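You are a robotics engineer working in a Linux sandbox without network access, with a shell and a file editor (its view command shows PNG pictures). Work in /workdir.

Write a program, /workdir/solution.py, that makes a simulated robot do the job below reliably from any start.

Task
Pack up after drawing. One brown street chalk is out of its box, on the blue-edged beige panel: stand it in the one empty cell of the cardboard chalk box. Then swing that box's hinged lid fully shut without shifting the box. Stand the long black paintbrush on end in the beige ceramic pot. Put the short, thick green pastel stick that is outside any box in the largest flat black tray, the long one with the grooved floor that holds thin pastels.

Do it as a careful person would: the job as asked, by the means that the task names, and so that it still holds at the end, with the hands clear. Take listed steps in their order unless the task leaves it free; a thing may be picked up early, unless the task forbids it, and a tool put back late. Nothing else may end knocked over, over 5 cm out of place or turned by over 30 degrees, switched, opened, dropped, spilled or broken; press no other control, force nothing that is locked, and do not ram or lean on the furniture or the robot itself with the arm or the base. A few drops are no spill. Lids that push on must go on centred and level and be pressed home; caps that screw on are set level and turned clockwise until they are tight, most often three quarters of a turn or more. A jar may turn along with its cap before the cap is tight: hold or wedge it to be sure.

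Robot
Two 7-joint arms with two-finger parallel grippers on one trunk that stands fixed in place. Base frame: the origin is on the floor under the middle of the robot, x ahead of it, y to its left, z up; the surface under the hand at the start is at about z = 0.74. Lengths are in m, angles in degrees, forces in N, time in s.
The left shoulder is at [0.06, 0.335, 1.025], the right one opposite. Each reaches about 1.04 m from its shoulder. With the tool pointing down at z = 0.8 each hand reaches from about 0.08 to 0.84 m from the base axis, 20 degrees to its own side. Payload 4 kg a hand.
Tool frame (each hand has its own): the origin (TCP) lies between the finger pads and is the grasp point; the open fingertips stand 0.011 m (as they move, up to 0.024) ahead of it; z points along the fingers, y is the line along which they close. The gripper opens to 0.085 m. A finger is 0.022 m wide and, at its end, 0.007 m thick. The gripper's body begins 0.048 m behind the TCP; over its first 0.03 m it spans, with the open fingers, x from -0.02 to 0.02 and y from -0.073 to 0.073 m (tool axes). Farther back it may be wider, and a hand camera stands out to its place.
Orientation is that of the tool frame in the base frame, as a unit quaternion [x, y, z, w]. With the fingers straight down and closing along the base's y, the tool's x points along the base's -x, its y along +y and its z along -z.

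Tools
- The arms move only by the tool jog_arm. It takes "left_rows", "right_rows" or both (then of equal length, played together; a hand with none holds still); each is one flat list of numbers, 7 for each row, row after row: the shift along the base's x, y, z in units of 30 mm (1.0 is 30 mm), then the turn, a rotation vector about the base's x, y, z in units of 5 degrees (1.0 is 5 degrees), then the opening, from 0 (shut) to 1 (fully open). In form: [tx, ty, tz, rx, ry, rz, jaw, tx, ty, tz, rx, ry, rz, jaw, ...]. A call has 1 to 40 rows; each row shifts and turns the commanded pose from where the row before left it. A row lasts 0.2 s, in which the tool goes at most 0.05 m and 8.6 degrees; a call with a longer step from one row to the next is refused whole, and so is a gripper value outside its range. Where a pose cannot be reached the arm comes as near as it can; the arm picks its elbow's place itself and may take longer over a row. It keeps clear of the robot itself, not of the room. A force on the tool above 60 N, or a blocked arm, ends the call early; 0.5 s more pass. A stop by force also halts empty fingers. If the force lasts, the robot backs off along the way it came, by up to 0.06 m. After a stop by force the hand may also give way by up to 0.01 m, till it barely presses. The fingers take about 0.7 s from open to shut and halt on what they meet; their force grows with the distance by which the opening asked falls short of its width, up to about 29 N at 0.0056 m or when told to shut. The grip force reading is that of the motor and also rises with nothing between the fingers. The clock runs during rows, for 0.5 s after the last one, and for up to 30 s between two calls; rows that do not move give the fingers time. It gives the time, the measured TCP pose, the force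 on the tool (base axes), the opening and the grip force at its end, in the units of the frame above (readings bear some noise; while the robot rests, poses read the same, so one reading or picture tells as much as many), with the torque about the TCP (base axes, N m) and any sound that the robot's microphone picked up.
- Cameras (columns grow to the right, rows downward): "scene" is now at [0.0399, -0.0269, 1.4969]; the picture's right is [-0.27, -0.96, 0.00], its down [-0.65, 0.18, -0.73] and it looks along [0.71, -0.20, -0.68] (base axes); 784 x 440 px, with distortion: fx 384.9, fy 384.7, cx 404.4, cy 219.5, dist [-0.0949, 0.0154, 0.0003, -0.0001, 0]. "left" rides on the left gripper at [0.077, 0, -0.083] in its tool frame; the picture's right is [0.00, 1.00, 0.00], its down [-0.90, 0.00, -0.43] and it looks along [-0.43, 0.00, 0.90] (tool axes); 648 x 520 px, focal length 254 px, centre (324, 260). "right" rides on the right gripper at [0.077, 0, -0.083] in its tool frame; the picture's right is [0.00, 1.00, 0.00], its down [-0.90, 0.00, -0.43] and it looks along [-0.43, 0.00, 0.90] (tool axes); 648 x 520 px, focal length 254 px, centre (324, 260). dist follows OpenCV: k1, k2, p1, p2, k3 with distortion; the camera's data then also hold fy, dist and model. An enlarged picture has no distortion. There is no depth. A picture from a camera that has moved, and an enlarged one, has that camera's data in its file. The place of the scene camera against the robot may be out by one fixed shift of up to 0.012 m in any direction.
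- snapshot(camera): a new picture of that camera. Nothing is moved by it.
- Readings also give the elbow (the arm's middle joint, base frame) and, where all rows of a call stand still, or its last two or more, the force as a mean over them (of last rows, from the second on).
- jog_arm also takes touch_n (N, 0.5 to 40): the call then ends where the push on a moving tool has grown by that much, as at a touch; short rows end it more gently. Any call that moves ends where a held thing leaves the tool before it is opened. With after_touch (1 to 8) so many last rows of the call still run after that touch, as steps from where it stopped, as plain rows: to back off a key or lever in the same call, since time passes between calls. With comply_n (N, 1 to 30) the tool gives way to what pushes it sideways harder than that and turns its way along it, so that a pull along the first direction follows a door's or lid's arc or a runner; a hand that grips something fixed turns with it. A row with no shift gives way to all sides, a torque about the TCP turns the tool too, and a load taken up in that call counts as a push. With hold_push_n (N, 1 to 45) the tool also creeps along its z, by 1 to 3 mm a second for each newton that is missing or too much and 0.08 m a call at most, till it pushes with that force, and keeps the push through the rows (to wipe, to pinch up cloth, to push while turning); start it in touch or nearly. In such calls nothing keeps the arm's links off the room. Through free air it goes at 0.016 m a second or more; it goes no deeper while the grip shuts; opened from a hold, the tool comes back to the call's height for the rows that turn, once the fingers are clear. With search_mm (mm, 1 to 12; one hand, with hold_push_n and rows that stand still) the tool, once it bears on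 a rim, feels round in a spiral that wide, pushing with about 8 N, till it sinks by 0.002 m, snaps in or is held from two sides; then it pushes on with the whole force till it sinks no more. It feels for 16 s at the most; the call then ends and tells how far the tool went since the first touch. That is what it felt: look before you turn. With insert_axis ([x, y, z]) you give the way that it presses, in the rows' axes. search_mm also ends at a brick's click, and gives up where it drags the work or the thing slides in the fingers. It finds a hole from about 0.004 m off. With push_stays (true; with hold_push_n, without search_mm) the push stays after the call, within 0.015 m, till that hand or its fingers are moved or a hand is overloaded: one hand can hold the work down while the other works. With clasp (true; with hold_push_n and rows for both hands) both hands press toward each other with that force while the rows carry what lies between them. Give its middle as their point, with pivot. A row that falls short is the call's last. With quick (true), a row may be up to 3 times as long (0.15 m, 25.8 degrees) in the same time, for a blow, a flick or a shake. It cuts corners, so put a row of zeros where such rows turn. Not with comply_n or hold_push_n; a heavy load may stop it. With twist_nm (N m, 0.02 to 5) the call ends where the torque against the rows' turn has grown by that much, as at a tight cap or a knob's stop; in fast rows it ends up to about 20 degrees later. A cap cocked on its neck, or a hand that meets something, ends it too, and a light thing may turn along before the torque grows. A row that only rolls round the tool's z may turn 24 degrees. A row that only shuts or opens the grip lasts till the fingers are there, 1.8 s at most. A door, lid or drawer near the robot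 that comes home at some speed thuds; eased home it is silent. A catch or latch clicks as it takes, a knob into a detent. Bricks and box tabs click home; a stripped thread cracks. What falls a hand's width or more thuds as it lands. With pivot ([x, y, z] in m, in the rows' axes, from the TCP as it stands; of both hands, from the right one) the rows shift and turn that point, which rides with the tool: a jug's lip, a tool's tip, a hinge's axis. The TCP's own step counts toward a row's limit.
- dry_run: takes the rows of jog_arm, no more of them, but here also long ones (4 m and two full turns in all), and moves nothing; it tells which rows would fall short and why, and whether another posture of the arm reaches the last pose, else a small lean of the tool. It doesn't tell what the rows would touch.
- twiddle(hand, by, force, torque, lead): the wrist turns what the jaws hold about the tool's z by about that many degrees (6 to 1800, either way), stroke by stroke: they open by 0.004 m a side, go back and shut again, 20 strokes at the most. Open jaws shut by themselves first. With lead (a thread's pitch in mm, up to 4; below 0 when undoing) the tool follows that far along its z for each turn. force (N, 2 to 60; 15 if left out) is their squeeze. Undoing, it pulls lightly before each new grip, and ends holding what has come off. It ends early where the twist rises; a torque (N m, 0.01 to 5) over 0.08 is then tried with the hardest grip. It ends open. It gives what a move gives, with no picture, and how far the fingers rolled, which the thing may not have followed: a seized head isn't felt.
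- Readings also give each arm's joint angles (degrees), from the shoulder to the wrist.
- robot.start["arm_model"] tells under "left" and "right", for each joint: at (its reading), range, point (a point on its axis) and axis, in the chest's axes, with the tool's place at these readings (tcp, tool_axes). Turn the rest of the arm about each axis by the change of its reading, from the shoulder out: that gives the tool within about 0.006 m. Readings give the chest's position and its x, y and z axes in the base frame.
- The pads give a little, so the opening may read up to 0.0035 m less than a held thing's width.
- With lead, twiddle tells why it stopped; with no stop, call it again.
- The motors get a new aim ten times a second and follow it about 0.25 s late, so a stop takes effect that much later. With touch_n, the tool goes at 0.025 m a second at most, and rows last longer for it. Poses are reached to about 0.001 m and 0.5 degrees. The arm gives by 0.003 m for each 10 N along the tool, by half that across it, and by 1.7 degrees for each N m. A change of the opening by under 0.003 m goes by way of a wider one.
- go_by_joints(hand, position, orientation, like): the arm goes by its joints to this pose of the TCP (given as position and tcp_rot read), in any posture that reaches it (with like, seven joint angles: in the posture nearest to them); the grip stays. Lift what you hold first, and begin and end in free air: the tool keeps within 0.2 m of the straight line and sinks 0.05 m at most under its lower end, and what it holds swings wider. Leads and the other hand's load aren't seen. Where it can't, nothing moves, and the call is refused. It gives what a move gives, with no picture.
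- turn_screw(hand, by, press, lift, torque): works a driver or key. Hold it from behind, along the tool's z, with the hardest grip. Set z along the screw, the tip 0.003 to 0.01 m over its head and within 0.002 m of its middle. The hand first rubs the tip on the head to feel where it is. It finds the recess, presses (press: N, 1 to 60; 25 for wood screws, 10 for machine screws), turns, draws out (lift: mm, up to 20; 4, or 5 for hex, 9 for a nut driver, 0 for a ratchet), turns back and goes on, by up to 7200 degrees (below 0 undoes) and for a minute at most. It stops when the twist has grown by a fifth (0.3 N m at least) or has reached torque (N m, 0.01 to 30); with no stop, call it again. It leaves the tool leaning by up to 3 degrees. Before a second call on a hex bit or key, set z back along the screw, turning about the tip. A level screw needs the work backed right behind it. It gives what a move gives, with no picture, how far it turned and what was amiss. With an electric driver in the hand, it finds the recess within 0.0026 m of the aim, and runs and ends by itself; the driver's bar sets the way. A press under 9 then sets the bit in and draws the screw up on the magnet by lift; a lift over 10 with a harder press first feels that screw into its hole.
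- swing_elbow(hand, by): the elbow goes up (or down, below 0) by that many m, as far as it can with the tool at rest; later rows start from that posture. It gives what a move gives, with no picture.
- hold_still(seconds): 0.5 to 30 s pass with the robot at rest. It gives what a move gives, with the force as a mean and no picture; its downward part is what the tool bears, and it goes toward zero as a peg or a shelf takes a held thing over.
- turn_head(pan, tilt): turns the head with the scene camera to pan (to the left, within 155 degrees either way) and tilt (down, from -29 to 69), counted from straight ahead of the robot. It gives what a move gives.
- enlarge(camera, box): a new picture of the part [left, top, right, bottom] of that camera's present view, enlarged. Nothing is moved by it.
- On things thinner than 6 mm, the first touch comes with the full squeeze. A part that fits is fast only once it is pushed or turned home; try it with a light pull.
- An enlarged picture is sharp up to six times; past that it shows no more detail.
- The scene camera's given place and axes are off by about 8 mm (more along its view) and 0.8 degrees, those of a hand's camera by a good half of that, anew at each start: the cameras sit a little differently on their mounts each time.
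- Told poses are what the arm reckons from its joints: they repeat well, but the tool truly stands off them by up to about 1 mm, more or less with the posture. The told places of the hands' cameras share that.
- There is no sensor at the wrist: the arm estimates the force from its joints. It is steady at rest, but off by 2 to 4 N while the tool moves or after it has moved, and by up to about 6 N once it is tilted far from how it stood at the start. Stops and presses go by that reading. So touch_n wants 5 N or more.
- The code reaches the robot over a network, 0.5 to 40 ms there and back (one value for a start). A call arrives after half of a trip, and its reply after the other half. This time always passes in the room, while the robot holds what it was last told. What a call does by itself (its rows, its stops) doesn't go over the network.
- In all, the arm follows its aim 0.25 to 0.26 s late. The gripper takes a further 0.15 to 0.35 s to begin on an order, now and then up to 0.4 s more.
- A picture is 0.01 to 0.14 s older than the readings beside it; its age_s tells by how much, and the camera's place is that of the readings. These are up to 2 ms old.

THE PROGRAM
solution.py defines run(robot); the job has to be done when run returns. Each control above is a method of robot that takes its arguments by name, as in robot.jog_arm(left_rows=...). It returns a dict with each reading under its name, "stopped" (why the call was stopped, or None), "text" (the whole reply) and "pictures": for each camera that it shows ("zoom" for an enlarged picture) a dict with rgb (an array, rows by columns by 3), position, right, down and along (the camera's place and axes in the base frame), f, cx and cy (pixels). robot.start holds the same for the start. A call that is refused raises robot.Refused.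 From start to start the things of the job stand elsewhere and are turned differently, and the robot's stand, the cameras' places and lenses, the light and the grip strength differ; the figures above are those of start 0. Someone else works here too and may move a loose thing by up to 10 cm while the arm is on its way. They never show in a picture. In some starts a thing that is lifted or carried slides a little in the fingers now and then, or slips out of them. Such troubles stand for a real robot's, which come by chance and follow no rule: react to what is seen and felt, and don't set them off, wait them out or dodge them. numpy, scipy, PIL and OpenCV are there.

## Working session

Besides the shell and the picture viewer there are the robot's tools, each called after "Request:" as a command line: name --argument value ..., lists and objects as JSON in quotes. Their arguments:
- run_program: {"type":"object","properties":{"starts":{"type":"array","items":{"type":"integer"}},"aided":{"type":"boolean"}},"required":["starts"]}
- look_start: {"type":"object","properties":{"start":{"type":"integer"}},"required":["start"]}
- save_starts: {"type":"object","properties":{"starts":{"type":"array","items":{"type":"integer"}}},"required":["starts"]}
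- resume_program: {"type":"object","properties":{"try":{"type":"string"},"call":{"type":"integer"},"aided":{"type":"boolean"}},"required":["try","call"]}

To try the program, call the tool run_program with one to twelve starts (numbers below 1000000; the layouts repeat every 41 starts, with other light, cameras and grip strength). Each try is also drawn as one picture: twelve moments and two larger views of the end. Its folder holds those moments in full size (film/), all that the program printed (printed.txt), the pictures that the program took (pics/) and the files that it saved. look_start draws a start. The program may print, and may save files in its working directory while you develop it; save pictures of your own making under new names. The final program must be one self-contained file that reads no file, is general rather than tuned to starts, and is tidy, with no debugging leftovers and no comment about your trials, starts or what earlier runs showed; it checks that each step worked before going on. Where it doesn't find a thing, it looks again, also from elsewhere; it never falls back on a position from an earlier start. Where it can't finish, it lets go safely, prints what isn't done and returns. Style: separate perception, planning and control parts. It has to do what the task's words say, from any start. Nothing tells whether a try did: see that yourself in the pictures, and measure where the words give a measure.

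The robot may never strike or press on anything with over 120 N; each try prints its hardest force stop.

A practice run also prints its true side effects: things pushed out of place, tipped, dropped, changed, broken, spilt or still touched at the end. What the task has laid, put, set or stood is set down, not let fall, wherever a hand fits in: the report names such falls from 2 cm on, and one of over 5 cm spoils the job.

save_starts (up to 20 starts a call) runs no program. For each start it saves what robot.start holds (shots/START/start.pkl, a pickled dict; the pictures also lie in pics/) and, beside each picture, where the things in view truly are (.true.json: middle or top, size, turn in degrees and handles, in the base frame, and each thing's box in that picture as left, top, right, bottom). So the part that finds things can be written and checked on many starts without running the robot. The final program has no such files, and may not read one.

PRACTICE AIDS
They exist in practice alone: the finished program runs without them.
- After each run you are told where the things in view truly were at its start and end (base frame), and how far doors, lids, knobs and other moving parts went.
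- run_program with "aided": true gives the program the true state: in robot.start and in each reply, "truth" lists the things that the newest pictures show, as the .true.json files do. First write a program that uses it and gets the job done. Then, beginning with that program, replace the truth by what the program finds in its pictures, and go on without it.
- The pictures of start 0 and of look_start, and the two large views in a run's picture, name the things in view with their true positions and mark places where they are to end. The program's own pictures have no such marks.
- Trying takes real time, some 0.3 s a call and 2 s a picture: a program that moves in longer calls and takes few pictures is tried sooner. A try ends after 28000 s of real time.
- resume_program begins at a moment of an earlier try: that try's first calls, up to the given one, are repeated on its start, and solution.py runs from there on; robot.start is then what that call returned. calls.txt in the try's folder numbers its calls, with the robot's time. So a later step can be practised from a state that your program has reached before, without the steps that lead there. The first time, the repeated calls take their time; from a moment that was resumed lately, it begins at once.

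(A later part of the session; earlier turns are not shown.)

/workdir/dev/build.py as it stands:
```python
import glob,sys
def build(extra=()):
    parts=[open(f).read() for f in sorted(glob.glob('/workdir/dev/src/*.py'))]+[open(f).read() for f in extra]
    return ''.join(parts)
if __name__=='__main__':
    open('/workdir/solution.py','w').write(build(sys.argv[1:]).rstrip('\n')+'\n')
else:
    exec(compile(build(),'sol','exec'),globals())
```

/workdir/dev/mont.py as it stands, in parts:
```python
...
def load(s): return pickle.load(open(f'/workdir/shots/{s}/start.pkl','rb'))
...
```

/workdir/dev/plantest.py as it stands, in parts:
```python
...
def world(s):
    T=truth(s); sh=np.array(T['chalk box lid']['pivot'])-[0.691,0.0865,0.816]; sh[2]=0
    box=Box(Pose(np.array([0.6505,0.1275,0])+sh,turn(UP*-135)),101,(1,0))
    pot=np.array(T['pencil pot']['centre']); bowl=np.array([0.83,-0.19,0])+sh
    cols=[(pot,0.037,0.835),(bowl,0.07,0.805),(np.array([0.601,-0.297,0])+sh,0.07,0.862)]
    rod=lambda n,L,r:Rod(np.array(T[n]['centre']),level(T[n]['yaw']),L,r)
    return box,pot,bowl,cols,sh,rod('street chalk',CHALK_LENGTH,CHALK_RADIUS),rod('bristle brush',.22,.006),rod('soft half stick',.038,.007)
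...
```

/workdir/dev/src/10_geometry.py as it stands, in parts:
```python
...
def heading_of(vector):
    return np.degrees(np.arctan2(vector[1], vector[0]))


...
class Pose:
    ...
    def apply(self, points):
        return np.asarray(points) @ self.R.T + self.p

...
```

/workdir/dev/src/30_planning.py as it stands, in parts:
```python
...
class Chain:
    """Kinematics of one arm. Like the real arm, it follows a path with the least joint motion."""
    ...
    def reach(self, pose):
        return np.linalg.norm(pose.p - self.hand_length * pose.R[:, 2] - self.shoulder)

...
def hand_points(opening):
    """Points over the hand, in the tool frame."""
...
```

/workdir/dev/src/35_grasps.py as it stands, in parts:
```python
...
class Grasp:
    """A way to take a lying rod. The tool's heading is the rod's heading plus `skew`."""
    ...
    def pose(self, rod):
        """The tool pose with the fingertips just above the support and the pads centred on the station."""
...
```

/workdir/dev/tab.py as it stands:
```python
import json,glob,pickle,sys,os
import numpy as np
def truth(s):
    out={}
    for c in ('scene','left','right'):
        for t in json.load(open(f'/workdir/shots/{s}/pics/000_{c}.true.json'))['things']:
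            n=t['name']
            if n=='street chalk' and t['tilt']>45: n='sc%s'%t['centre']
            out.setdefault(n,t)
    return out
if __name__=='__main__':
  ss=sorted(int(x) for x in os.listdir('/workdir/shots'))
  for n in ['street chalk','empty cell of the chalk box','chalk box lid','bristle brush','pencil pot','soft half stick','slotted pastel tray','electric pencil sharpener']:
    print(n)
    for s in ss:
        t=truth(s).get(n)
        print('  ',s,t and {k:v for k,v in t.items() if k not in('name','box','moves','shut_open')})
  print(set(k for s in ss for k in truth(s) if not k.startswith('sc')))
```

```bash
cd /workdir; cat dev/src/30_planning.py; cat dev/src/35_grasps.py; cat dev/plantest.py
```

```text
# ======================================================================================
# Planning: the arm
# ======================================================================================

MAX_REACH = 0.729       # shoulder to wrist, with the elbow still a little bent
EASY_REACH = 0.70
ENTRY_Z = 1.03          # the hand changes posture only at this height, above all things
TIP_GAP = 0.0018        # fingertips stay this far above what a thing lies on


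class Chain:
    """Kinematics of one arm. Like the real arm, it follows a path with the least joint motion."""

    def __init__(self, model, chest):
        self.zero = np.array(model["at"], float)
        self.limits = np.array(model["range"], float)
        self.axes = np.array([unit(chest.R @ axis) for axis in model["axis"]])
        self.anchors = chest.apply(model["point"])
        self.tool = chest @ Pose(np.array(model["tcp"]), Rotation.from_matrix(np.array(model["tool_axes"]).T).as_matrix())
        self.shoulder = self.anchors[1]
        self.hand_length = np.linalg.norm(self.tool.p - self.anchors[5])

    def frames(self, joints):
        """The tool's pose, and a point on each joint with its axis."""
        R, t, points, axes = np.eye(3), np.zeros(3), [], []
        for axis, anchor, angle in zip(self.axes, self.anchors, joints - self.zero):
            points.append(R @ anchor + t)
            axes.append(R @ axis)
            R = R @ turn(axis * angle)
            t = points[-1] - R @ anchor
        return Pose(t, R) @ self.tool, np.array(points), np.array(axes)

    def jacobian(self, tool, points, axes):
        return np.vstack([np.cross(axes, tool.p - points).T, axes.T * self.hand_length])

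    def solve(self, joints, pose, rounds=6):
        """The nearest joint angles that give a pose, with the joints' points; None if it isn't reached."""
        for _ in range(rounds):
            tool, points, axes = self.frames(joints)
            error = np.r_[pose.p - tool.p, self.hand_length * cv2.Rodrigues(pose.R @ tool.R.T)[0].ravel()]
            if np.linalg.norm(error) < 7e-4:
                return joints, points
            J = self.jacobian(tool, points, axes)
            change = np.degrees(J.T @ np.linalg.solve(J @ J.T + 2e-5 * np.eye(6), error))
            joints = joints + change * min(1.0, 25 / np.abs(change).max())
        return None

    def margin(self, joints):
        return min((joints - self.limits[:, 0]).min(), (self.limits[:, 1] - joints).min())

    def reach(self, pose):
        return np.linalg.norm(pose.p - self.hand_length * pose.R[:, 2] - self.shoulder)

    def drawn_in(self, pose, reach=EASY_REACH):
        """The pose, shifted level towards the shoulder until it is within reach."""
        inward = unit((self.shoulder - pose.p + self.hand_length * pose.R[:, 2]) * [1, 1, 0])
        for _ in range(100):
            if self.reach(pose) <= reach:
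                break
            pose = pose.moved(0.004 * inward)
        return pose

    def strain(self, joints, points):
        """How awkward a posture is: a low elbow, a joint near its limit, a straight wrist."""
        shoulder, elbow, wrist = points[1], points[3], points[5]
        line = unit(wrist - shoulder)
        swivel = angle_between(elbow - shoulder - line * ((elbow - shoulder) @ line), UP - line * line[2])
        rolls = np.abs(joints[[0, 2, 4, 6]]).max()
        return ((swivel / 60) ** 2 + (max(rolls - 135, 0) / 30) ** 2 + (max(abs(joints[5]) - 100, 0) / 15) ** 2
                + (max(15 - abs(joints[5]), 0) / 15) ** 2)

    def postures(self, pose):
        """Joint angles that give a pose, over the elbow's circle and both wrist sides, easiest first."""
        joints = self.zero
        for step in between(self.tool, pose):
            joints = (self.solve(joints, step) or (joints,))[0]
        start = self.solve(joints, pose, 30)
        if start is None:
            return []
        circle = [start]
        for sense in (1, -1):
            joints, along = start[0], None
            for _ in range(14):
                idle = np.linalg.svd(self.jacobian(*self.frames(joints)))[2][-1]
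                along = idle * (sense if along is None else np.sign(idle @ along))
                step = self.solve(joints + 18 * along, pose)
                if step is None:
                    break
                joints = step[0]
                circle.append(step)
        flipped = [self.solve(joints * [1, 1, 1, 1, 1, -1, 1] + [0, 0, 0, 0, 180, 0, 180], pose) for joints, _ in circle]
        found = [(wrapped(joints), points) for joints, points in circle + [step for step in flipped if step]]
        found = [(self.strain(joints, points), joints) for joints, points in found if self.margin(joints) > 6]
        return [joints for _, joints in sorted(found, key=lambda item: item[0])]


def between(start, end, step=0.03, step_angle=6.0, long_way=False):
    """Poses from start (left out) to end: a straight line, an even swing of the fingers, an even roll."""
    tip = swing(start.R[:, 2], end.R[:, 2])
    rest = (turn(tip) @ start.R).T @ end.R
    roll = np.degrees(np.arctan2(rest[1, 0], rest[0, 0]))
    if long_way:
        roll -= 360 * np.sign(roll)
    count = max(np.linalg.norm(end.p - start.p) / step, np.hypot(np.linalg.norm(tip), roll) / step_angle, 1)
    parts = np.linspace(0, 1, int(np.ceil(count)) + 1)[1:]
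    return [Pose(start.p + (end.p - start.p) * s, turn(tip * s) @ start.R @ turn(UP * roll * s)) for s in parts]


# ======================================================================================
# Planning: keeping clear
# ======================================================================================

def block(xs, ys, zs, spacing=0.014):
    """Points over the faces of a block."""
    ticks = [np.linspace(a, b, int(abs(b - a) / spacing) + 2) for a, b in (xs, ys, zs)]
    points = np.stack(np.meshgrid(*ticks, indexing="ij"), -1)
    outer = np.ones(points.shape[:3], bool)
    outer[1:-1, 1:-1, 1:-1] = False
    return points[outer]


def finger_points(opening):
    half, lead = opening / 2, fingertip_lead(opening)
    pad = (-PAD_HALF_WIDTH, PAD_HALF_WIDTH)
    finger = np.vstack([block(pad, (half, half + PAD_THICKNESS), (lead - 0.006, lead)),
                        block(pad, (half, half + 0.013), (lead - 0.04, lead - 0.006))])
    return np.vstack([finger, finger * [1, -1, 1]])


def hand_points(opening):
    """Points over the hand, in the tool frame."""
    half, lead = opening / 2, fingertip_lead(opening)
    joint, knuckle = np.array([0, half + 0.025, lead - 0.042]), np.array([0, 0.061 + 0.15 * opening, -0.065])
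    edge = np.vstack([np.linspace(joint, knuckle, 5), np.linspace(knuckle, knuckle - [0, 0, 0.025], 3)])
    links = np.vstack([edge * [1, side, 1] + [x, 0, 0] for side in (1, -1) for x in (-0.018, 0, 0.018)])
    wrist = Rod(np.array([0, 0, -0.18]), UP, 0.17, 0.038).surface(10, 14)
    return np.vstack([finger_points(opening), links, wrist,
                      block((-0.02, 0.02), (-0.04, 0.04), (-0.095, -0.048), 0.02),
                      block((-0.055, -0.035), (-0.02, 0.02), (-0.12, -0.083)),
                      block((0.064, 0.097), (-0.014, 0.014), (-0.113, -0.082)),
                      block((0.04, 0.076), (-0.047, 0.047), (-0.165, -0.142), 0.02)])


class Relief:
    """The height of the things that stand on the desk, widened by several margins."""

    def __init__(self, box, columns):
        self.grid = Grid.over(-0.2, 1.4, -0.9, 0.9, 0.004)
        ground = self.grid.points(0.0)
        height = np.full(self.grid.shape, DESK_Z, np.float32)
        for centre, radius, top in columns:
            inside = np.linalg.norm(ground[..., :2] - centre[:2], axis=-1) < radius
            height[inside] = np.maximum(height[inside], top)
        if box is not None:
            local = box.pose.inverse().apply(ground)
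            height[(abs(local[..., 0]) < BOX_WIDTH / 2) & (abs(local[..., 1]) < BOX_DEPTH / 2)] = HINGE_Z
            along, radius = np.meshgrid(np.linspace(-0.5, 0.5, 80) * BOX_WIDTH, np.linspace(0, LID_LENGTH, 60))
            lid = box.lid_point(along, radius, box.lid_angle)
            np.maximum.at(height, self.grid.index(lid), lid[..., 2])
        self.near, self.wide, self.far = (cv2.dilate(height, self.grid.disc(margin)) for margin in (0.007, 0.02, 0.06))

    def clearance(self, points, heights=None):
        heights = self.near if heights is None else heights
        return (points[:, 2] - heights[self.grid.index(points)]).min()

    def crowding(self, points):
        """0 where points keep well clear of all that stands on the desk, up to 1 where they come close."""
        heights = self.wide[self.grid.index(points)]
        tall = heights > DESK_Z + 0.001
        return float(np.clip((heights + 0.015 - points[:, 2])[tall].max(initial=0) / 0.015, 0, 1))

    def arm_clears(self, joints_at):
        links = np.vstack([np.linspace(joints_at[2], joints_at[3], 4), np.linspace(joints_at[3], joints_at[5], 9)])
        return self.clearance(links, self.far) > 0.065 and joints_at[3][2] > DESK_Z + 0.22


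class Router:
    """Finds paths that one arm can follow without touching anything."""

    def __init__(self, chain, relief):
        self.chain, self.relief = chain, relief

    def fits(self, pose, body):
        return self.chain.reach(pose) <= MAX_REACH and self.relief.clearance(pose.apply(body)) > -0.001

    def trace(self, joints, poses, body):
        """The joint angles at the end of a path and the worst strain on the way; None if it can't be done."""
        strain = 0.0
        for pose in poses:
            step = self.chain.solve(joints, pose) if self.fits(pose, body) else None
            if step is None or self.chain.margin(step[0]) < 3 or not self.relief.arm_clears(step[1]):
                return None
            joints = step[0]
            strain = max(strain, self.chain.strain(*step))
        return joints, strain

    def route(self, joints, start, waypoints, body):
        """A path through waypoints, rolling whichever way the wrist allows: (poses, joints, strain) or None."""
        if not waypoints:
            return [], joints, 0.0
        for long_way in (False, True)[:1 + (start.gap_to(waypoints[0])[1] > 60)]:
            poses = [self.chain.drawn_in(pose, max(EASY_REACH, self.chain.reach(start), self.chain.reach(waypoints[0])))
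                     for pose in between(start, waypoints[0], long_way=long_way)]
            leg = self.trace(joints, poses, body)
            rest = leg and self.route(leg[0], waypoints[0], waypoints[1:], body)
            if rest:
                return poses + rest[0], rest[1], max(leg[1], rest[2])
        return None

    def above(self, pose, height):
        return self.chain.drawn_in(pose.raised(height), max(EASY_REACH, min(self.chain.reach(pose), MAX_REACH) - height / 5))

    def entry(self, pose):
        return self.chain.drawn_in(pose.raised(max(ENTRY_Z - pose.p[2], 0)))

    def carry(self, joints, start, end, body, shun=()):
        """The lowest clear path from one pose to another, going round the (centre, radius) spots to shun."""
        ways = [[]] + [[centre + side * (radius + 0.04) * unit(np.cross(end.p - start.p, UP))]
                       for centre, radius in shun for side in (1, -1)]
        ways.sort(key=lambda way: (crosses([start.p, *way, end.p], shun), path_length([start.p, *way, end.p])))
        for way, z in itertools.product(ways, np.arange(max(start.p[2], end.p[2]), ENTRY_Z + 0.05, 0.035)):
            first, last = self.above(start, z - start.p[2]), self.above(end, z - end.p[2])
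            middle = [self.chain.drawn_in(Pose(np.r_[point[:2], z], last.R)) for point in way]
            found = self.route(joints, start, [first, *middle, last, end], body)
            if found and all(self.relief.crowding(pose.apply(body)) < 0.7 for pose in found[0]
                             if min(np.linalg.norm((pose.p - anchor.p)[:2]) for anchor in (start, end)) > 0.04):
                return found
        return None


def path_length(points):
    return np.linalg.norm(np.diff(np.array(points)[:, :2], axis=0), axis=1).sum()


def crosses(points, spots):
    line = np.vstack([np.linspace(a[:2], b[:2], 30) for a, b in zip(points, points[1:])])
    return any(np.linalg.norm(line - centre[:2], axis=1).min() < radius for centre, radius in spots)


# ======================================================================================
# Planning: grasps and set-downs
# ======================================================================================

@dataclass
class Grasp:
    """A way to take a lying rod. The tool's heading is the rod's heading plus `skew`."""
    skew: float
    dip: float
    camera_up: bool
    station: float = 0.0    # where along the rod the middle of the pads bears
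    cost: float = 0.0

    @property
    def by_ends(self):
        return abs(wrapped(self.skew, 180)) > 55

    def width(self, rod):
        return rod.length if self.by_ends else 2 * rod.radius

    def opening(self, rod):
        slant = abs(np.sin(np.radians(self.skew))) * rod.length
        return min(FULL_OPENING, max(self.width(rod), slant) + 0.026)

    def pose(self, rod):
        """The tool pose with the fingertips just above the support and the pads centred on the station."""
        sin, cos = np.sin(np.radians(self.dip)), np.cos(np.radians(self.dip))
        lead = fingertip_lead(self.width(rod))
        corner_ahead, corner_below = lead * cos - PAD_HALF_WIDTH * sin, lead * sin + PAD_HALF_WIDTH * cos
        depth = rod.radius - TIP_GAP
        ahead = min(depth * sin / max(cos, 1e-6), 2 * PAD_HALF_WIDTH * sin)
        chord_middle = corner_ahead + (ahead - depth * cos / sin) / 2
        heading = heading_of(rod.axis) + self.skew
        tcp = rod.at(self.station) - chord_middle * level(heading) + (corner_below - depth) * UP
        return Pose(tcp, aim(heading, self.dip, self.camera_up))


CHALK_DIP = 35.0        # the hand leans this much from the chalk's line, at the desk and in the box
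CHALK_STATION = 0.0245  # the pads hold the chalk this far from its middle


def fetching_grasps(rod):
    """Ways to take a short rod to lay it down elsewhere; a skewed grasp drags it, so it costs more."""
    for skew, dip, camera_up in itertools.product((0, 90, 180, 270), (30, 40, 50, 60, 70, 80, 90), (True, False)):
        for extra in (0, -7, 7, -13, 13, -20, 20) if skew % 180 else (0, -15, 15, -30, 30):
            grasp = Grasp(skew + extra, dip, camera_up, cost=abs(extra) / 5 + (abs(dip - 70) / 40) ** 2)
            if grasp.by_ends:
                grasp.cost += 0.5
            yield grasp


def standing_grasps():
    """Ways to take the chalk by one end, so that the rest of it can go down into a cell."""
    return [Grasp(0, CHALK_DIP, True, -CHALK_STATION), Grasp(180, CHALK_DIP, True, CHALK_STATION)]


def brush_grasps():
    """Ways to take the brush on its thick part, the camera over the bristles."""
    return [Grasp(180, dip, False, station, abs(dip - 90) / 15 + abs(station - 0.025) / 0.02)
            for dip in (90, 80, 70, 100) for station in (0.025, 0.012, 0.038, 0.0)]


def load_points(held):
    return held.surface(int(held.length / 0.012) + 2, 6)


def lay_down_poses(grasp, rod, targets):
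    """Tool poses, each with a cost, that lay a grasped rod as one of the (rod, cost) targets."""
    pose = grasp.pose(rod)
    held = rod.carried(pose.inverse())
    heading = heading_of(rod.axis)
    if not grasp.by_ends:
        heading += wrapped(grasp.skew, 180)
        held = replace(held, axis=pose.R.T @ level(heading))
    for (target, cost), flip in itertools.product(targets, (0, 180)):
        for roll in (0, -20, 20, -40, 40, -55, 55) if grasp.by_ends else (0,):
            R = turn(UP * (heading_of(target.axis) + flip - heading)) @ turn(level(heading) * roll) @ pose.R
            down = Pose(target.centre - R @ held.centre, R)
            if down.apply(hand_points(grasp.width(rod)))[:, 2].min() > target.foot_z + 0.001:
                yield down, cost + abs(roll) / 100


@dataclass
class Transfer:
    """A planned pick and carry."""
    grasp: Grasp
    entry: Pose
    entry_joints: np.ndarray
    goal: Pose


def plan_transfer(router, rod, grasps, goals, clutter, shun=(), patience=14):
    """The cheapest grasp and arm posture from which the rod can be carried to a goal.

    goals(grasp) yields (tool pose, cost); clutter(points) tells how much lies under those points.
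    """
    relief, chain = router.relief, router.chain
    options = []
    for grasp in grasps:
        pose, body = grasp.pose(rod), hand_points(grasp.opening(rod))
        if router.fits(pose, body) and pose.apply(body)[:, 2].min() > rod.foot_z:
            fingers = pose.apply(finger_points(grasp.opening(rod)))
            low = fingers[fingers[:, 2] < rod.foot_z + 0.016]
            options.append((grasp.cost + 2 * relief.crowding(pose.apply(body)) + 6 * clutter(low)
                            + max(chain.reach(pose) - EASY_REACH, 0) / 0.03, grasp))
    best = None
    for cost, grasp in sorted(options, key=lambda item: item[0]):
        if patience == 0 or (best and best[0] < cost + 1):
            break
        pose = grasp.pose(rod)
        loaded = np.vstack([hand_points(grasp.width(rod)), load_points(rod.carried(pose.inverse()))])
        ends = sorted(((extra + relief.crowding(goal.apply(loaded)) + max(chain.reach(goal) - EASY_REACH, 0) / 0.02
                        + pose.gap_to(goal)[1] / 200, goal) for goal, extra in goals(grasp) if router.fits(goal, loaded)),
                      key=lambda item: item[0])
        if not ends:
            continue
        patience -= 1
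        entry = router.entry(pose)
        for joints in chain.postures(pose)[:8:2]:
            way_in = router.route(joints, pose, [router.above(pose, 0.04), router.above(pose, 0.12), entry],
                                  hand_points(grasp.opening(rod)))
            for extra, goal in ends[:3] if way_in else ():
                carry = router.carry(joints, pose, goal, loaded, shun)
                total = carry and cost + extra + max(way_in[2], carry[2]) / 2
                if carry and (best is None or total < best[0]):
                    best = total, Transfer(grasp, entry, way_in[1], goal)
                if carry:
                    break


def chalk_over_cell(box, held, gap, slant=0.0):
    """The tool pose that holds the chalk upright over the empty cell, its foot `gap` above the box's rim."""
    R = aim(heading_of(box.back) + slant, 90 - CHALK_DIP, False)
    down = held.towards(UP)
    R = turn(swing(R @ down.axis, -UP)) @ R
    return Pose(box.cell_point(BOX_RIM_Z + gap) - R @ down.at(held.length / 2), R)


BRUSH_LEAN = 22.0


def brush_in_pot(pot, held, heading, gap=0.0):
    """The tool pose that holds the brush in the pot, leaning along a heading towards the rim."""
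    R = aim(heading, BRUSH_LEAN, True)
    shaft = UP * np.cos(np.radians(BRUSH_LEAN)) + level(heading) * np.sin(np.radians(BRUSH_LEAN))
    R = turn(swing(R @ held.axis, shaft)) @ R
    foot = np.r_[pot[:2], POT_FLOOR_Z + gap] - 0.017 * level(heading)
    return Pose(foot - R @ held.at(-held.length / 2), R)

import sys,time; sys.path.insert(0,'/workdir/dev')
import build; globals().update({k:v for k,v in vars(build).items() if not k.startswith('__')})
from tab import truth; from mont import load
np.set_printoptions(suppress=True,precision=3,linewidth=200)
def world(s):
    T=truth(s); sh=np.array(T['chalk box lid']['pivot'])-[0.691,0.0865,0.816]; sh[2]=0
    box=Box(Pose(np.array([0.6505,0.1275,0])+sh,turn(UP*-135)),101,(1,0))
    pot=np.array(T['pencil pot']['centre']); bowl=np.array([0.83,-0.19,0])+sh
    cols=[(pot,0.037,0.835),(bowl,0.07,0.805),(np.array([0.601,-0.297,0])+sh,0.07,0.862)]
    rod=lambda n,L,r:Rod(np.array(T[n]['centre']),level(T[n]['yaw']),L,r)
    return box,pot,bowl,cols,sh,rod('street chalk',CHALK_LENGTH,CHALK_RADIUS),rod('bristle brush',.22,.006),rod('soft half stick',.038,.007)
def show(n,t,t0): print('  ',n,t and (t.grasp.skew,t.grasp.dip,t.grasp.camera_up,t.grasp.station,t.entry_joints.round(),t.goal.p,t.goal.R[:,2]),round(time.time()-t0,1))
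if __name__=='__main__':
  for s in map(int,sys.argv[1:]):
    d=load(s); chest=Pose(np.array(d['chest position']),np.array(d['chest axes']).T)
    L,R=(Chain(d['arm_model'][h],chest) for h in('left','right'))
    box,pot,bowl,cols,sh,chalk,brush,stick=world(s); chalk.centre[2]=0.7615
    rel=Relief(box,cols); print(s)
    tg=[(Rod(np.array([0.75,0.32,0.7525])+sh*[0,1,0],level(h),CHALK_LENGTH,CHALK_RADIUS),0) for h in(-30,)]
    t0=time.time(); t=plan_transfer(Router(L,rel),chalk,fetching_grasps(chalk),lambda g:lay_down_poses(g,chalk,tg),lambda p:0); show('fetch',t,t0)
    c=tg[0][0]
    t0=time.time(); t=plan_transfer(Router(L,rel),c,standing_grasps(),lambda g:[(chalk_over_cell(box,c.carried(g.pose(c).inverse()),0.012),0)],lambda p:0); show('stand',t,t0)
    box.lid_angle=0; rel=Relief(box,cols)
    t0=time.time(); t=plan_transfer(Router(R,rel),brush,brush_grasps(),lambda g:[(brush_in_pot(pot,brush.carried(g.pose(brush).inverse()),h,0.11),abs(h)/40) for h in(0,-15,15)],lambda p:0,[(bowl,0.08)]); show('brush',t,t0)
    tg=[(Rod(np.array([0.82,-0.425,0.759])+sh,level(-45+h),.038,.007),abs(h)/20) for h in(0,20,-20,90)]
    t0=time.time(); t=plan_transfer(Router(R,rel),stick,fetching_grasps(stick),lambda g:lay_down_poses(g,stick,tg),lambda p:0,[(bowl,0.08)]); show('stick',t,t0)
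```

```bash
cd /workdir; cat dev/base.py; cat dev/tab.py dev/mont.py dev/m.py
```

```text
import numpy as np, cv2, pickle
from scipy.spatial.transform import Rotation as Rot
np.set_printoptions(suppress=True,precision=4,linewidth=200)
def unit(v):
    v=np.asarray(v,float); return v/np.linalg.norm(v)
def frame(z,x):
    z=unit(z); x=unit(np.asarray(x,float)-z*np.dot(x,z)); return np.column_stack([x,np.cross(z,x),z])
def aim(head,dip,cam_up=True):
    h=np.radians(head); d=np.radians(dip)
    z=np.array([np.cos(h)*np.cos(d),np.sin(h)*np.cos(d),-np.sin(d)])
    x=np.array([np.cos(h)*np.sin(d),np.sin(h)*np.sin(d),np.cos(d)])
    return frame(z,x if cam_up else -x)
def swing_twist(R0,R1):
    a=np.cross(R0[:,2],R1[:,2]); s=np.linalg.norm(a)
    sw=a/s*np.arctan2(s,R0[:,2]@R1[:,2]) if s>1e-9 else np.zeros(3)
    M=(Rot.from_rotvec(sw).as_matrix()@R0).T@R1
    return sw,np.arctan2(M[1,0],M[0,0])
class Ctl:
    quiet=False
    def __init__(s,robot):
        s.r=robot; s.last=robot.start; s.jaw={h:min(1,s.last[h+'_width']/0.085) if s.last[h+'_grip_force']<5 else 0. for h in('left','right')}; s.n=0
    def pose(s,h): return np.array(s.last[h+'_position']),Rot.from_quat(s.last[h+'_tcp_rot']).as_matrix()
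    def move(s,h,p,R=None,jaw=None,step=0.04,turn=7.5,**kw):
        p0,R0=s.pose(h); R=R0 if R is None else R; p=np.array(p,float)
        if jaw is not None: s.jaw[h]=jaw
        sw,tw=swing_twist(R0,R)
        j7=s.last[h+'_joint angles'][6]; sg=1 if h=='left' else -1
        if abs(tw)>1.5:
            tw=min([tw,tw-2*np.pi*np.sign(tw)],key=lambda t:abs(j7+sg*np.degrees(t)))
        d=p-p0
        n=int(max(1,np.ceil(np.linalg.norm(d)/step),np.ceil(np.degrees(np.hypot(np.linalg.norm(sw),tw))/turn)))
        Rs=[Rot.from_rotvec(sw*k/n).as_matrix()@R0@Rot.from_rotvec([0,0,tw*k/n]).as_matrix() for k in range(n+1)]
        rows=[list(d/n/0.03)+list(Rot.from_matrix(Rs[k+1]@Rs[k].T).as_rotvec(degrees=True)/5)+[s.jaw[h]] for k in range(n)]
        for i in range(0,n,40):
            s.last=s.r.jog_arm(**{h+'_rows':[float(x) for r in rows[i:i+40] for x in r]},**kw)
            if s.last['stopped']: break
        p1,R1=s.pose(h)
        if not s.quiet: print(h[0],np.round(p,3),'err',np.round((p1-p)*1000,1),round(np.degrees(Rot.from_matrix(R1@R.T).magnitude()),1),'q',np.round(s.last[h+'_joint angles']).astype(int),'F',s.last[h+'_ft_force'],'w',s.last[h+'_width'],(s.last['stopped'] or '')[:60],[l[:70] for l in s.last['text'].split('\n') if not l.startswith(('left_','right_','chest','head','t:','left joints','right joints','stopped'))] or '')
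        return s.last
    def grip(s,h,jaw,n=3):
        s.jaw[h]=jaw
        s.last=s.r.jog_arm(**{h+'_rows':[0,0,0,0,0,0,jaw]*n})
        print('grip',h,jaw,s.last[h+'_width'],s.last[h+'_grip_force'],s.last[h+'_ft_force'],s.last['stopped'])
    def keep(s,name,rep):
        rep=dict(rep); rep['state']={k:v for k,v in s.last.items() if k not in('pictures','truth','text')}
        pickle.dump(rep,open(f'{name}.pkl','wb'))
        for k,p in rep['pictures'].items(): cv2.imwrite(f'{name}.png',p['rgb'][...,::-1])
        return rep
    def snap(s,name,cam): return s.keep(name,s.r.snapshot(camera=cam))
    def zoom(s,name,cam,box): return s.keep(name,s.r.enlarge(camera=cam,box=[int(b) for b in box]))
    def szoom(s,name,P,w):
        if not hasattr(s,'sc'): s.sc=s.r.snapshot(camera='scene')['pictures']['scene']
        c=s.sc; d=np.array(P)-c['position']; x,y=d@c['right']/(d@c['along']),d@c['down']/(d@c['along'])
        k=1+c['dist'][0]*(x*x+y*y); u,v=c['cx']+c['f']*x*k,c['cy']+c['f']*y*k
        return s.zoom(name,'scene',[u-w,v-w*.56,u+w,v+w*.56])
def find(rep,name,f=lambda t:True):
    return [t for t in rep.get('truth',[]) if t['name']==name and f(t)]
import json,glob,pickle,sys,os
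import numpy as np
def truth(s):
    out={}
    for c in ('scene','left','right'):
        for t in json.load(open(f'/workdir/shots/{s}/pics/000_{c}.true.json'))['things']:
            n=t['name']
            if n=='street chalk' and t['tilt']>45: n='sc%s'%t['centre']
            out.setdefault(n,t)
    return out
if __name__=='__main__':
  ss=sorted(int(x) for x in os.listdir('/workdir/shots'))
  for n in ['street chalk','empty cell of the chalk box','chalk box lid','bristle brush','pencil pot','soft half stick','slotted pastel tray','electric pencil sharpener']:
    print(n)
    for s in ss:
        t=truth(s).get(n)
        print('  ',s,t and {k:v for k,v in t.items() if k not in('name','box','moves','shut_open')})
  print(set(k for s in ss for k in truth(s) if not k.startswith('sc')))
import pickle,sys,numpy as np,cv2
def load(s): return pickle.load(open(f'/workdir/shots/{s}/start.pkl','rb'))
def mont(ims,cols):
    h=max(i.shape[0] for i in ims); w=max(i.shape[1] for i in ims)
    rows=(len(ims)+cols-1)//cols
    o=np.zeros((rows*h,cols*w,3),np.uint8)
    for k,i in enumerate(ims):
        if i.ndim==2: i=np.dstack([i]*3)
        o[k//cols*h:k//cols*h+i.shape[0],k%cols*w:k%cols*w+i.shape[1]]=i
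    return o
def save(p,rgb): cv2.imwrite(p,rgb[...,::-1] if rgb.ndim==3 else rgb)
if __name__=='__main__':
    cam=sys.argv[1]; ss=[int(x) for x in sys.argv[3:]]
    ims=[]
    for s in ss:
        i=load(s)['pictures'][cam]['rgb'].copy(); cv2.putText(i,str(s),(5,25),0,0.8,(255,255,0),2); ims.append(i)
    save('/tmp/m.png',mont(ims,int(sys.argv[2])))
import sys,cv2,numpy as np
sys.path.insert(0,'/workdir/dev')
from mont import mont
cols=int(sys.argv[1]); W=int(sys.argv[2]); ims=[]
for p in sys.argv[3:]:
    i=cv2.imread(p)
    if i is None: print('missing',p); continue
    i=cv2.resize(i,None,fx=W/i.shape[1],fy=W/i.shape[1],interpolation=cv2.INTER_AREA); cv2.putText(i,p.split('/')[-1][:-4] if len(set(q.rsplit('/',1)[0] for q in sys.argv[3:]))==1 else '/'.join(p.split('/')[-2:])[:-4],(4,14),0,0.5,(0,255,255),1); ims.append(i)
cv2.imwrite('/tmp/m.png',mont(ims,cols))
```

View /workdir/start0/pics/000_scene.png

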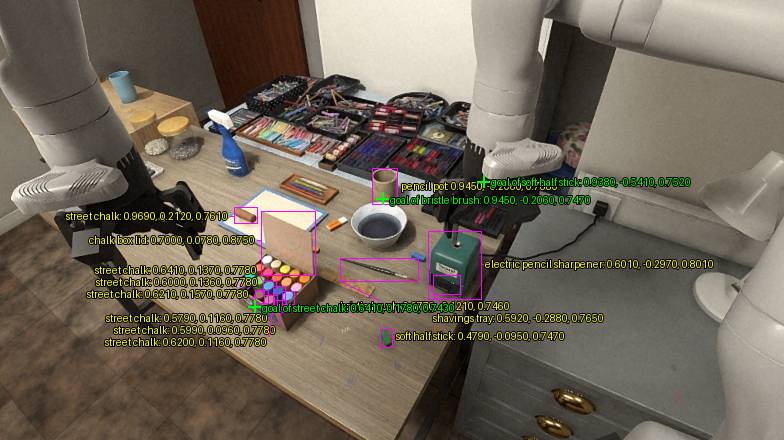

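```bash
cd /workdir; ls runs/00[5-9]*/ | head -120; python3 -c "
import json
for t in json.load(open('shots/0/pics/000_scene.true.json'))['things']:
    if t['name']!='street chalk' or t['tilt']<45: print(t)
"
```

```text
runs/005_start0/:
calls.txt
film
film.png
pics
printed.txt
side0.pkl
side0.png
side1.pkl
side1.png
solution.py
top0.3.pkl
top0.3.png
top0.6.pkl
top0.6.png
top0.pkl
top0.png
top1.pkl
top1.png

runs/006_start0/:
a0.pkl
a0.png
a1.pkl
a1.png
a2.pkl
a2.png
a3.pkl
a3.png
a4.pkl
a4.png
a5.pkl
a5.png
a6.pkl
a6.png
calls.txt
film
film.png
pics
printed.txt
solution.py

runs/007_start0/:
a10.pkl
a10.png
a11.pkl
a11.png
a12.pkl
a12.png
a13.pkl
a13.png
a14.pkl
a14.png
a15.pkl
a15.png
a6.pkl
a6.png
a7.pkl
a7.png
a8.pkl
a8.png
a9.pkl
a9.png
calls.txt
film
film.png
pics
printed.txt
solution.py

runs/008_start0/:
b.pkl
b.png
b1.pkl
b1.png
b2.pkl
b2.png
b3.pkl
b3.png
calls.txt
film
film.png
pics
printed.txt
solution.py

runs/009_start0/:
b0.pkl
b0.png
b00.pkl
b00.png
b1.pkl
b1.png
b2.pkl
b2.png
b3.pkl
b3.png
b3s.pkl
b3s.png
b4.pkl
b4.png
b5.pkl
b5.png
b6.pkl
b6.png
b7.pkl
b7.png
calls.txt
film
film.png
l0.pkl
l0.png
l00.pkl
l00.png
l000.pkl
l000.png
l10.pkl
l10.png
l20.pkl
l20.png
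{'name': 'street chalk', 'centre': [0.969, 0.212, 0.761], 'size': [0.071, 0.025, 0.025], 'yaw': -135.0, 'tilt': 0, 'foot_top_z': [0.749, 0.774], 'box': [234, 207, 257, 223]}
{'name': 'empty cell of the chalk box', 'top': [0.641, 0.178, 0.743], 'size': [0.028, 0.027], 'yaw': -135.0}
{'name': 'chalk box lid', 'centre': [0.7, 0.078, 0.875], 'handles': [[0.707, 0.071, 0.928]], 'moves': 'turns', 'axis': [0.71, 0.71, 0.0], 'pivot': [0.691, 0.086, 0.816], 'now': 101.0, 'shut_open': [0.0, 112.0], 'box': [261, 211, 315, 275]}
{'name': 'bristle brush', 'centre': [0.677, -0.121, 0.746], 'size': [0.22, 0.012, 0.012], 'yaw': -127.0, 'tilt': 0, 'foot_top_z': [0.74, 0.752], 'box': [340, 258, 418, 281]}
{'name': 'pencil pot', 'centre': [0.945, -0.206, 0.788], 'size': [0.074, 0.072, 0.095], 'yaw': 56.0, 'tilt': 0, 'foot_top_z': [0.74, 0.835], 'box': [372, 168, 397, 204]}
{'name': 'soft half stick', 'centre': [0.479, -0.095, 0.747], 'size': [0.038, 0.014, 0.014], 'yaw': -171.0, 'tilt': 0, 'foot_top_z': [0.74, 0.754], 'box': [380, 329, 392, 347]}
{'name': 'slotted pastel tray', 'top': [0.938, -0.541, 0.752], 'size': [0.23, 0.444], 'yaw': -135.0}
{'name': 'electric pencil sharpener', 'centre': [0.601, -0.297, 0.801], 'size': [0.092, 0.1, 0.122], 'yaw': -135.0, 'tilt': 0, 'foot_top_z': [0.74, 0.862], 'box': [428, 231, 481, 299]}
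{'name': 'shavings tray', 'centre': [0.592, -0.288, 0.765], 'size': [0.07, 0.106, 0.038], 'yaw': -135.0, 'tilt': 0, 'foot_top_z': [0.746, 0.784], 'box': [433, 275, 460, 294]}
```

```bash
cd /workdir; python3 dev/m.py 3 620 runs/007_start0/a{6,7,8,9,10,11,12,13,14}.png; cat runs/007_start0/solution.py | sed -n '/^def run/,$p'
```

```text
def run(robot):
    c=Ctl(robot); c.grip('left',1.,1)
    t=chalk(c.snap('a6','left'))
    h=(t['yaw']+90)%180-90; a=np.array([np.cos(np.radians(h)),np.sin(np.radians(h)),0]); P=np.array(t['centre']); P[2]=0.7525
    R=aim(h,35); s0=0.002
    G=P-(0.0355+s0)*a+[0,0,0.0119]
    c.move('left',G+[0,0,0.07],R,jaw=0.6)
    chalk(c.snap('a7','left'))
    c.move('left',G,R,step=0.012)
    c.snap('a8','left')
    c.grip('left',0.,4)
    c.move('left',G+[0,0,0.03],R,step=0.012)
    chalk(c.snap('a9','left')); c.zoom('a10','left',[224,150,424,400])
    off=R.T@(P-G)
    R3=aim(-45,55,False)
    C=np.array([0.6412,0.1780,0.7785])
    c.move('left',[0.70,0.29,0.93],aim(-35,55,False))
    chalk(c.snap('a11','left')); c.zoom('a12','left',[224,150,424,400])
    H=C-R3@off
    c.move('left',H+[0,0,0.10],R3,step=0.02)
    c.move('left',H+[0,0,0.085],R3,step=0.02)
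    chalk(c.snap('a13','left')); c.zoom('a14','left',[150,100,450,400]); c.szoom('a15',C+[0,0,0.05],65)
```

View /tmp/m.png

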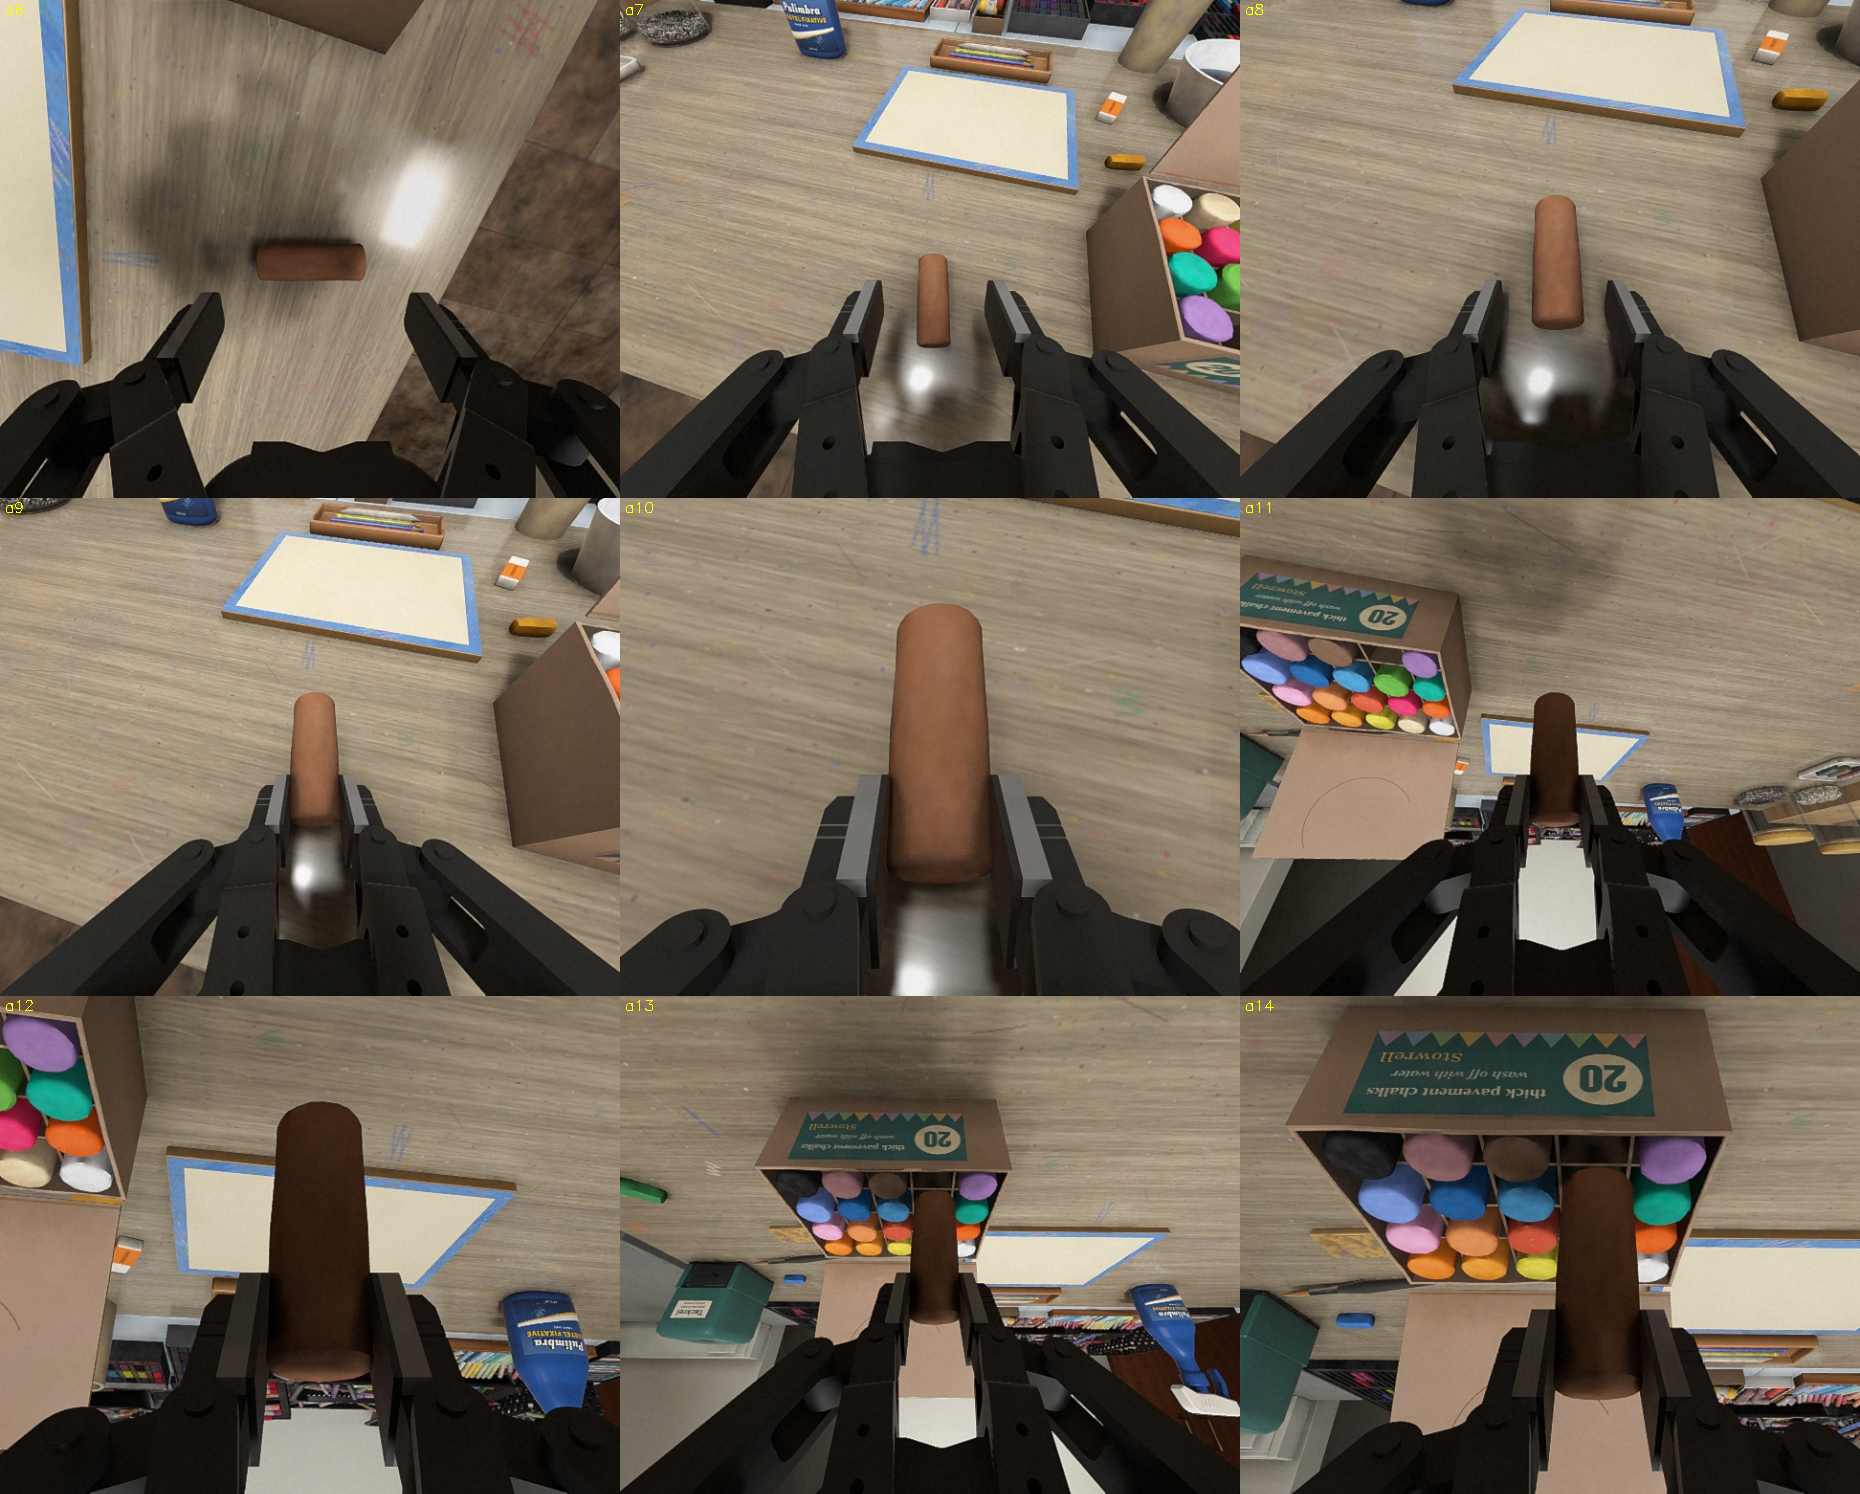

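```bash
cd /workdir; cat > /tmp/t1.py <<'E'
import sys; sys.path.insert(0,'/workdir/dev')
from plantest import *
for s in (0,7,3,20):
    d=load(s); chest=Pose(np.array(d['chest position']),np.array(d['chest axes']).T)
    L=Chain(d['arm_model']['left'],chest)
    box,pot,bowl,cols,sh,chalk,brush,stick=world(s); chalk.centre[2]=0.7615
    print(s,chalk.centre,heading_of(chalk.axis),L.hand_length,L.shoulder,np.linalg.norm(L.anchors[3]-L.anchors[1]),np.linalg.norm(L.anchors[5]-L.anchors[3]))
    for dip in (22,26,30,35):
        out=[]
        for e in (0,5,10,15,20,25,30):
            g=Grasp(90+e,dip,True); p=g.pose(chalk); out.append(L.reach(p))
        print(dip,np.array(out),p.p-chalk.centre,p.apply(hand_points(0.085))[:,2].min().round(4))
print(L.limits.T); print(L.anchors); print(L.axes)
E
python3 /tmp/t1.py
```

```text
0 [0.969 0.212 0.761] -135.0 0.309500468497222 [0.06  0.335 1.025] 0.420781225816932 0.3144064884826648
22 [0.725 0.707 0.691 0.676 0.665 0.656 0.65 ] [ 0.    -0.     0.005] 0.7471
26 [0.726 0.708 0.692 0.679 0.667 0.659 0.653] [-0.001  0.     0.006] 0.753
30 [0.729 0.711 0.696 0.683 0.672 0.664 0.658] [-0.002  0.001  0.007] 0.7533
35 [0.734 0.718 0.704 0.692 0.682 0.674 0.669] [-0.003  0.001  0.007] 0.7536
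7 [0.969 0.212 0.761] -135.0 0.309500807753421 [0.059 0.336 1.025] 0.4207636516114975 0.3144462655653872
22 [0.726 0.708 0.691 0.677 0.666 0.657 0.651] [ 0.    -0.     0.005] 0.7471
26 [0.727 0.709 0.693 0.679 0.668 0.66  0.654] [-0.001  0.     0.006] 0.753
30 [0.73  0.712 0.697 0.684 0.673 0.665 0.659] [-0.002  0.001  0.007] 0.7533
35 [0.735 0.719 0.705 0.693 0.683 0.675 0.67 ] [-0.003  0.001  0.007] 0.7536
3 [1.004 0.177 0.761] -135.0 0.3095000646203488 [0.059 0.335 1.025] 0.4208117512617725 0.3143541951366325
22 [0.757 0.74  0.724 0.711 0.701 0.693 0.688] [ 0.    -0.     0.005] 0.7471
26 [0.758 0.741 0.726 0.714 0.704 0.696 0.691] [-0.001  0.     0.006] 0.753
30 [0.761 0.745 0.731 0.719 0.709 0.702 0.697] [-0.002  0.001  0.007] 0.7533
35 [0.768 0.753 0.739 0.728 0.719 0.712 0.708] [-0.003  0.001  0.007] 0.7536
20 [1.004 0.248 0.761] -135.0 0.3095000646203511 [0.056 0.334 1.025] 0.4208064401209516 0.31441788108851826
22 [0.768 0.749 0.731 0.716 0.704 0.693 0.686] [ 0.    -0.     0.005] 0.7471
26 [0.768 0.75  0.733 0.718 0.706 0.696 0.689] [-0.001  0.     0.006] 0.753
30 [0.771 0.753 0.737 0.723 0.711 0.701 0.695] [-0.002  0.001  0.007] 0.7533
35 [0.776 0.76  0.745 0.731 0.72  0.711 0.705] [-0.003  0.001  0.007] 0.7536
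[[-175. -126. -175.    2. -175. -117. -175.]
 [ 175.  126.  175.  145.  175.  117.  175.]]
[[0.06  0.33  0.897]
 [0.056 0.334 1.025]
 [0.064 0.35  1.235]
 [0.081 0.358 1.444]
 [0.233 0.5   1.453]
 [0.308 0.575 1.457]
 [0.308 0.575 1.289]]
[[ 0.     0.    -1.   ]
 [-0.689  0.725  0.   ]
 [ 0.059  0.056  0.997]
 [-0.707  0.708  0.002]
 [ 0.707  0.706  0.04 ]
 [-0.706  0.708  0.   ]
 [ 0.     0.    -1.   ]]
```

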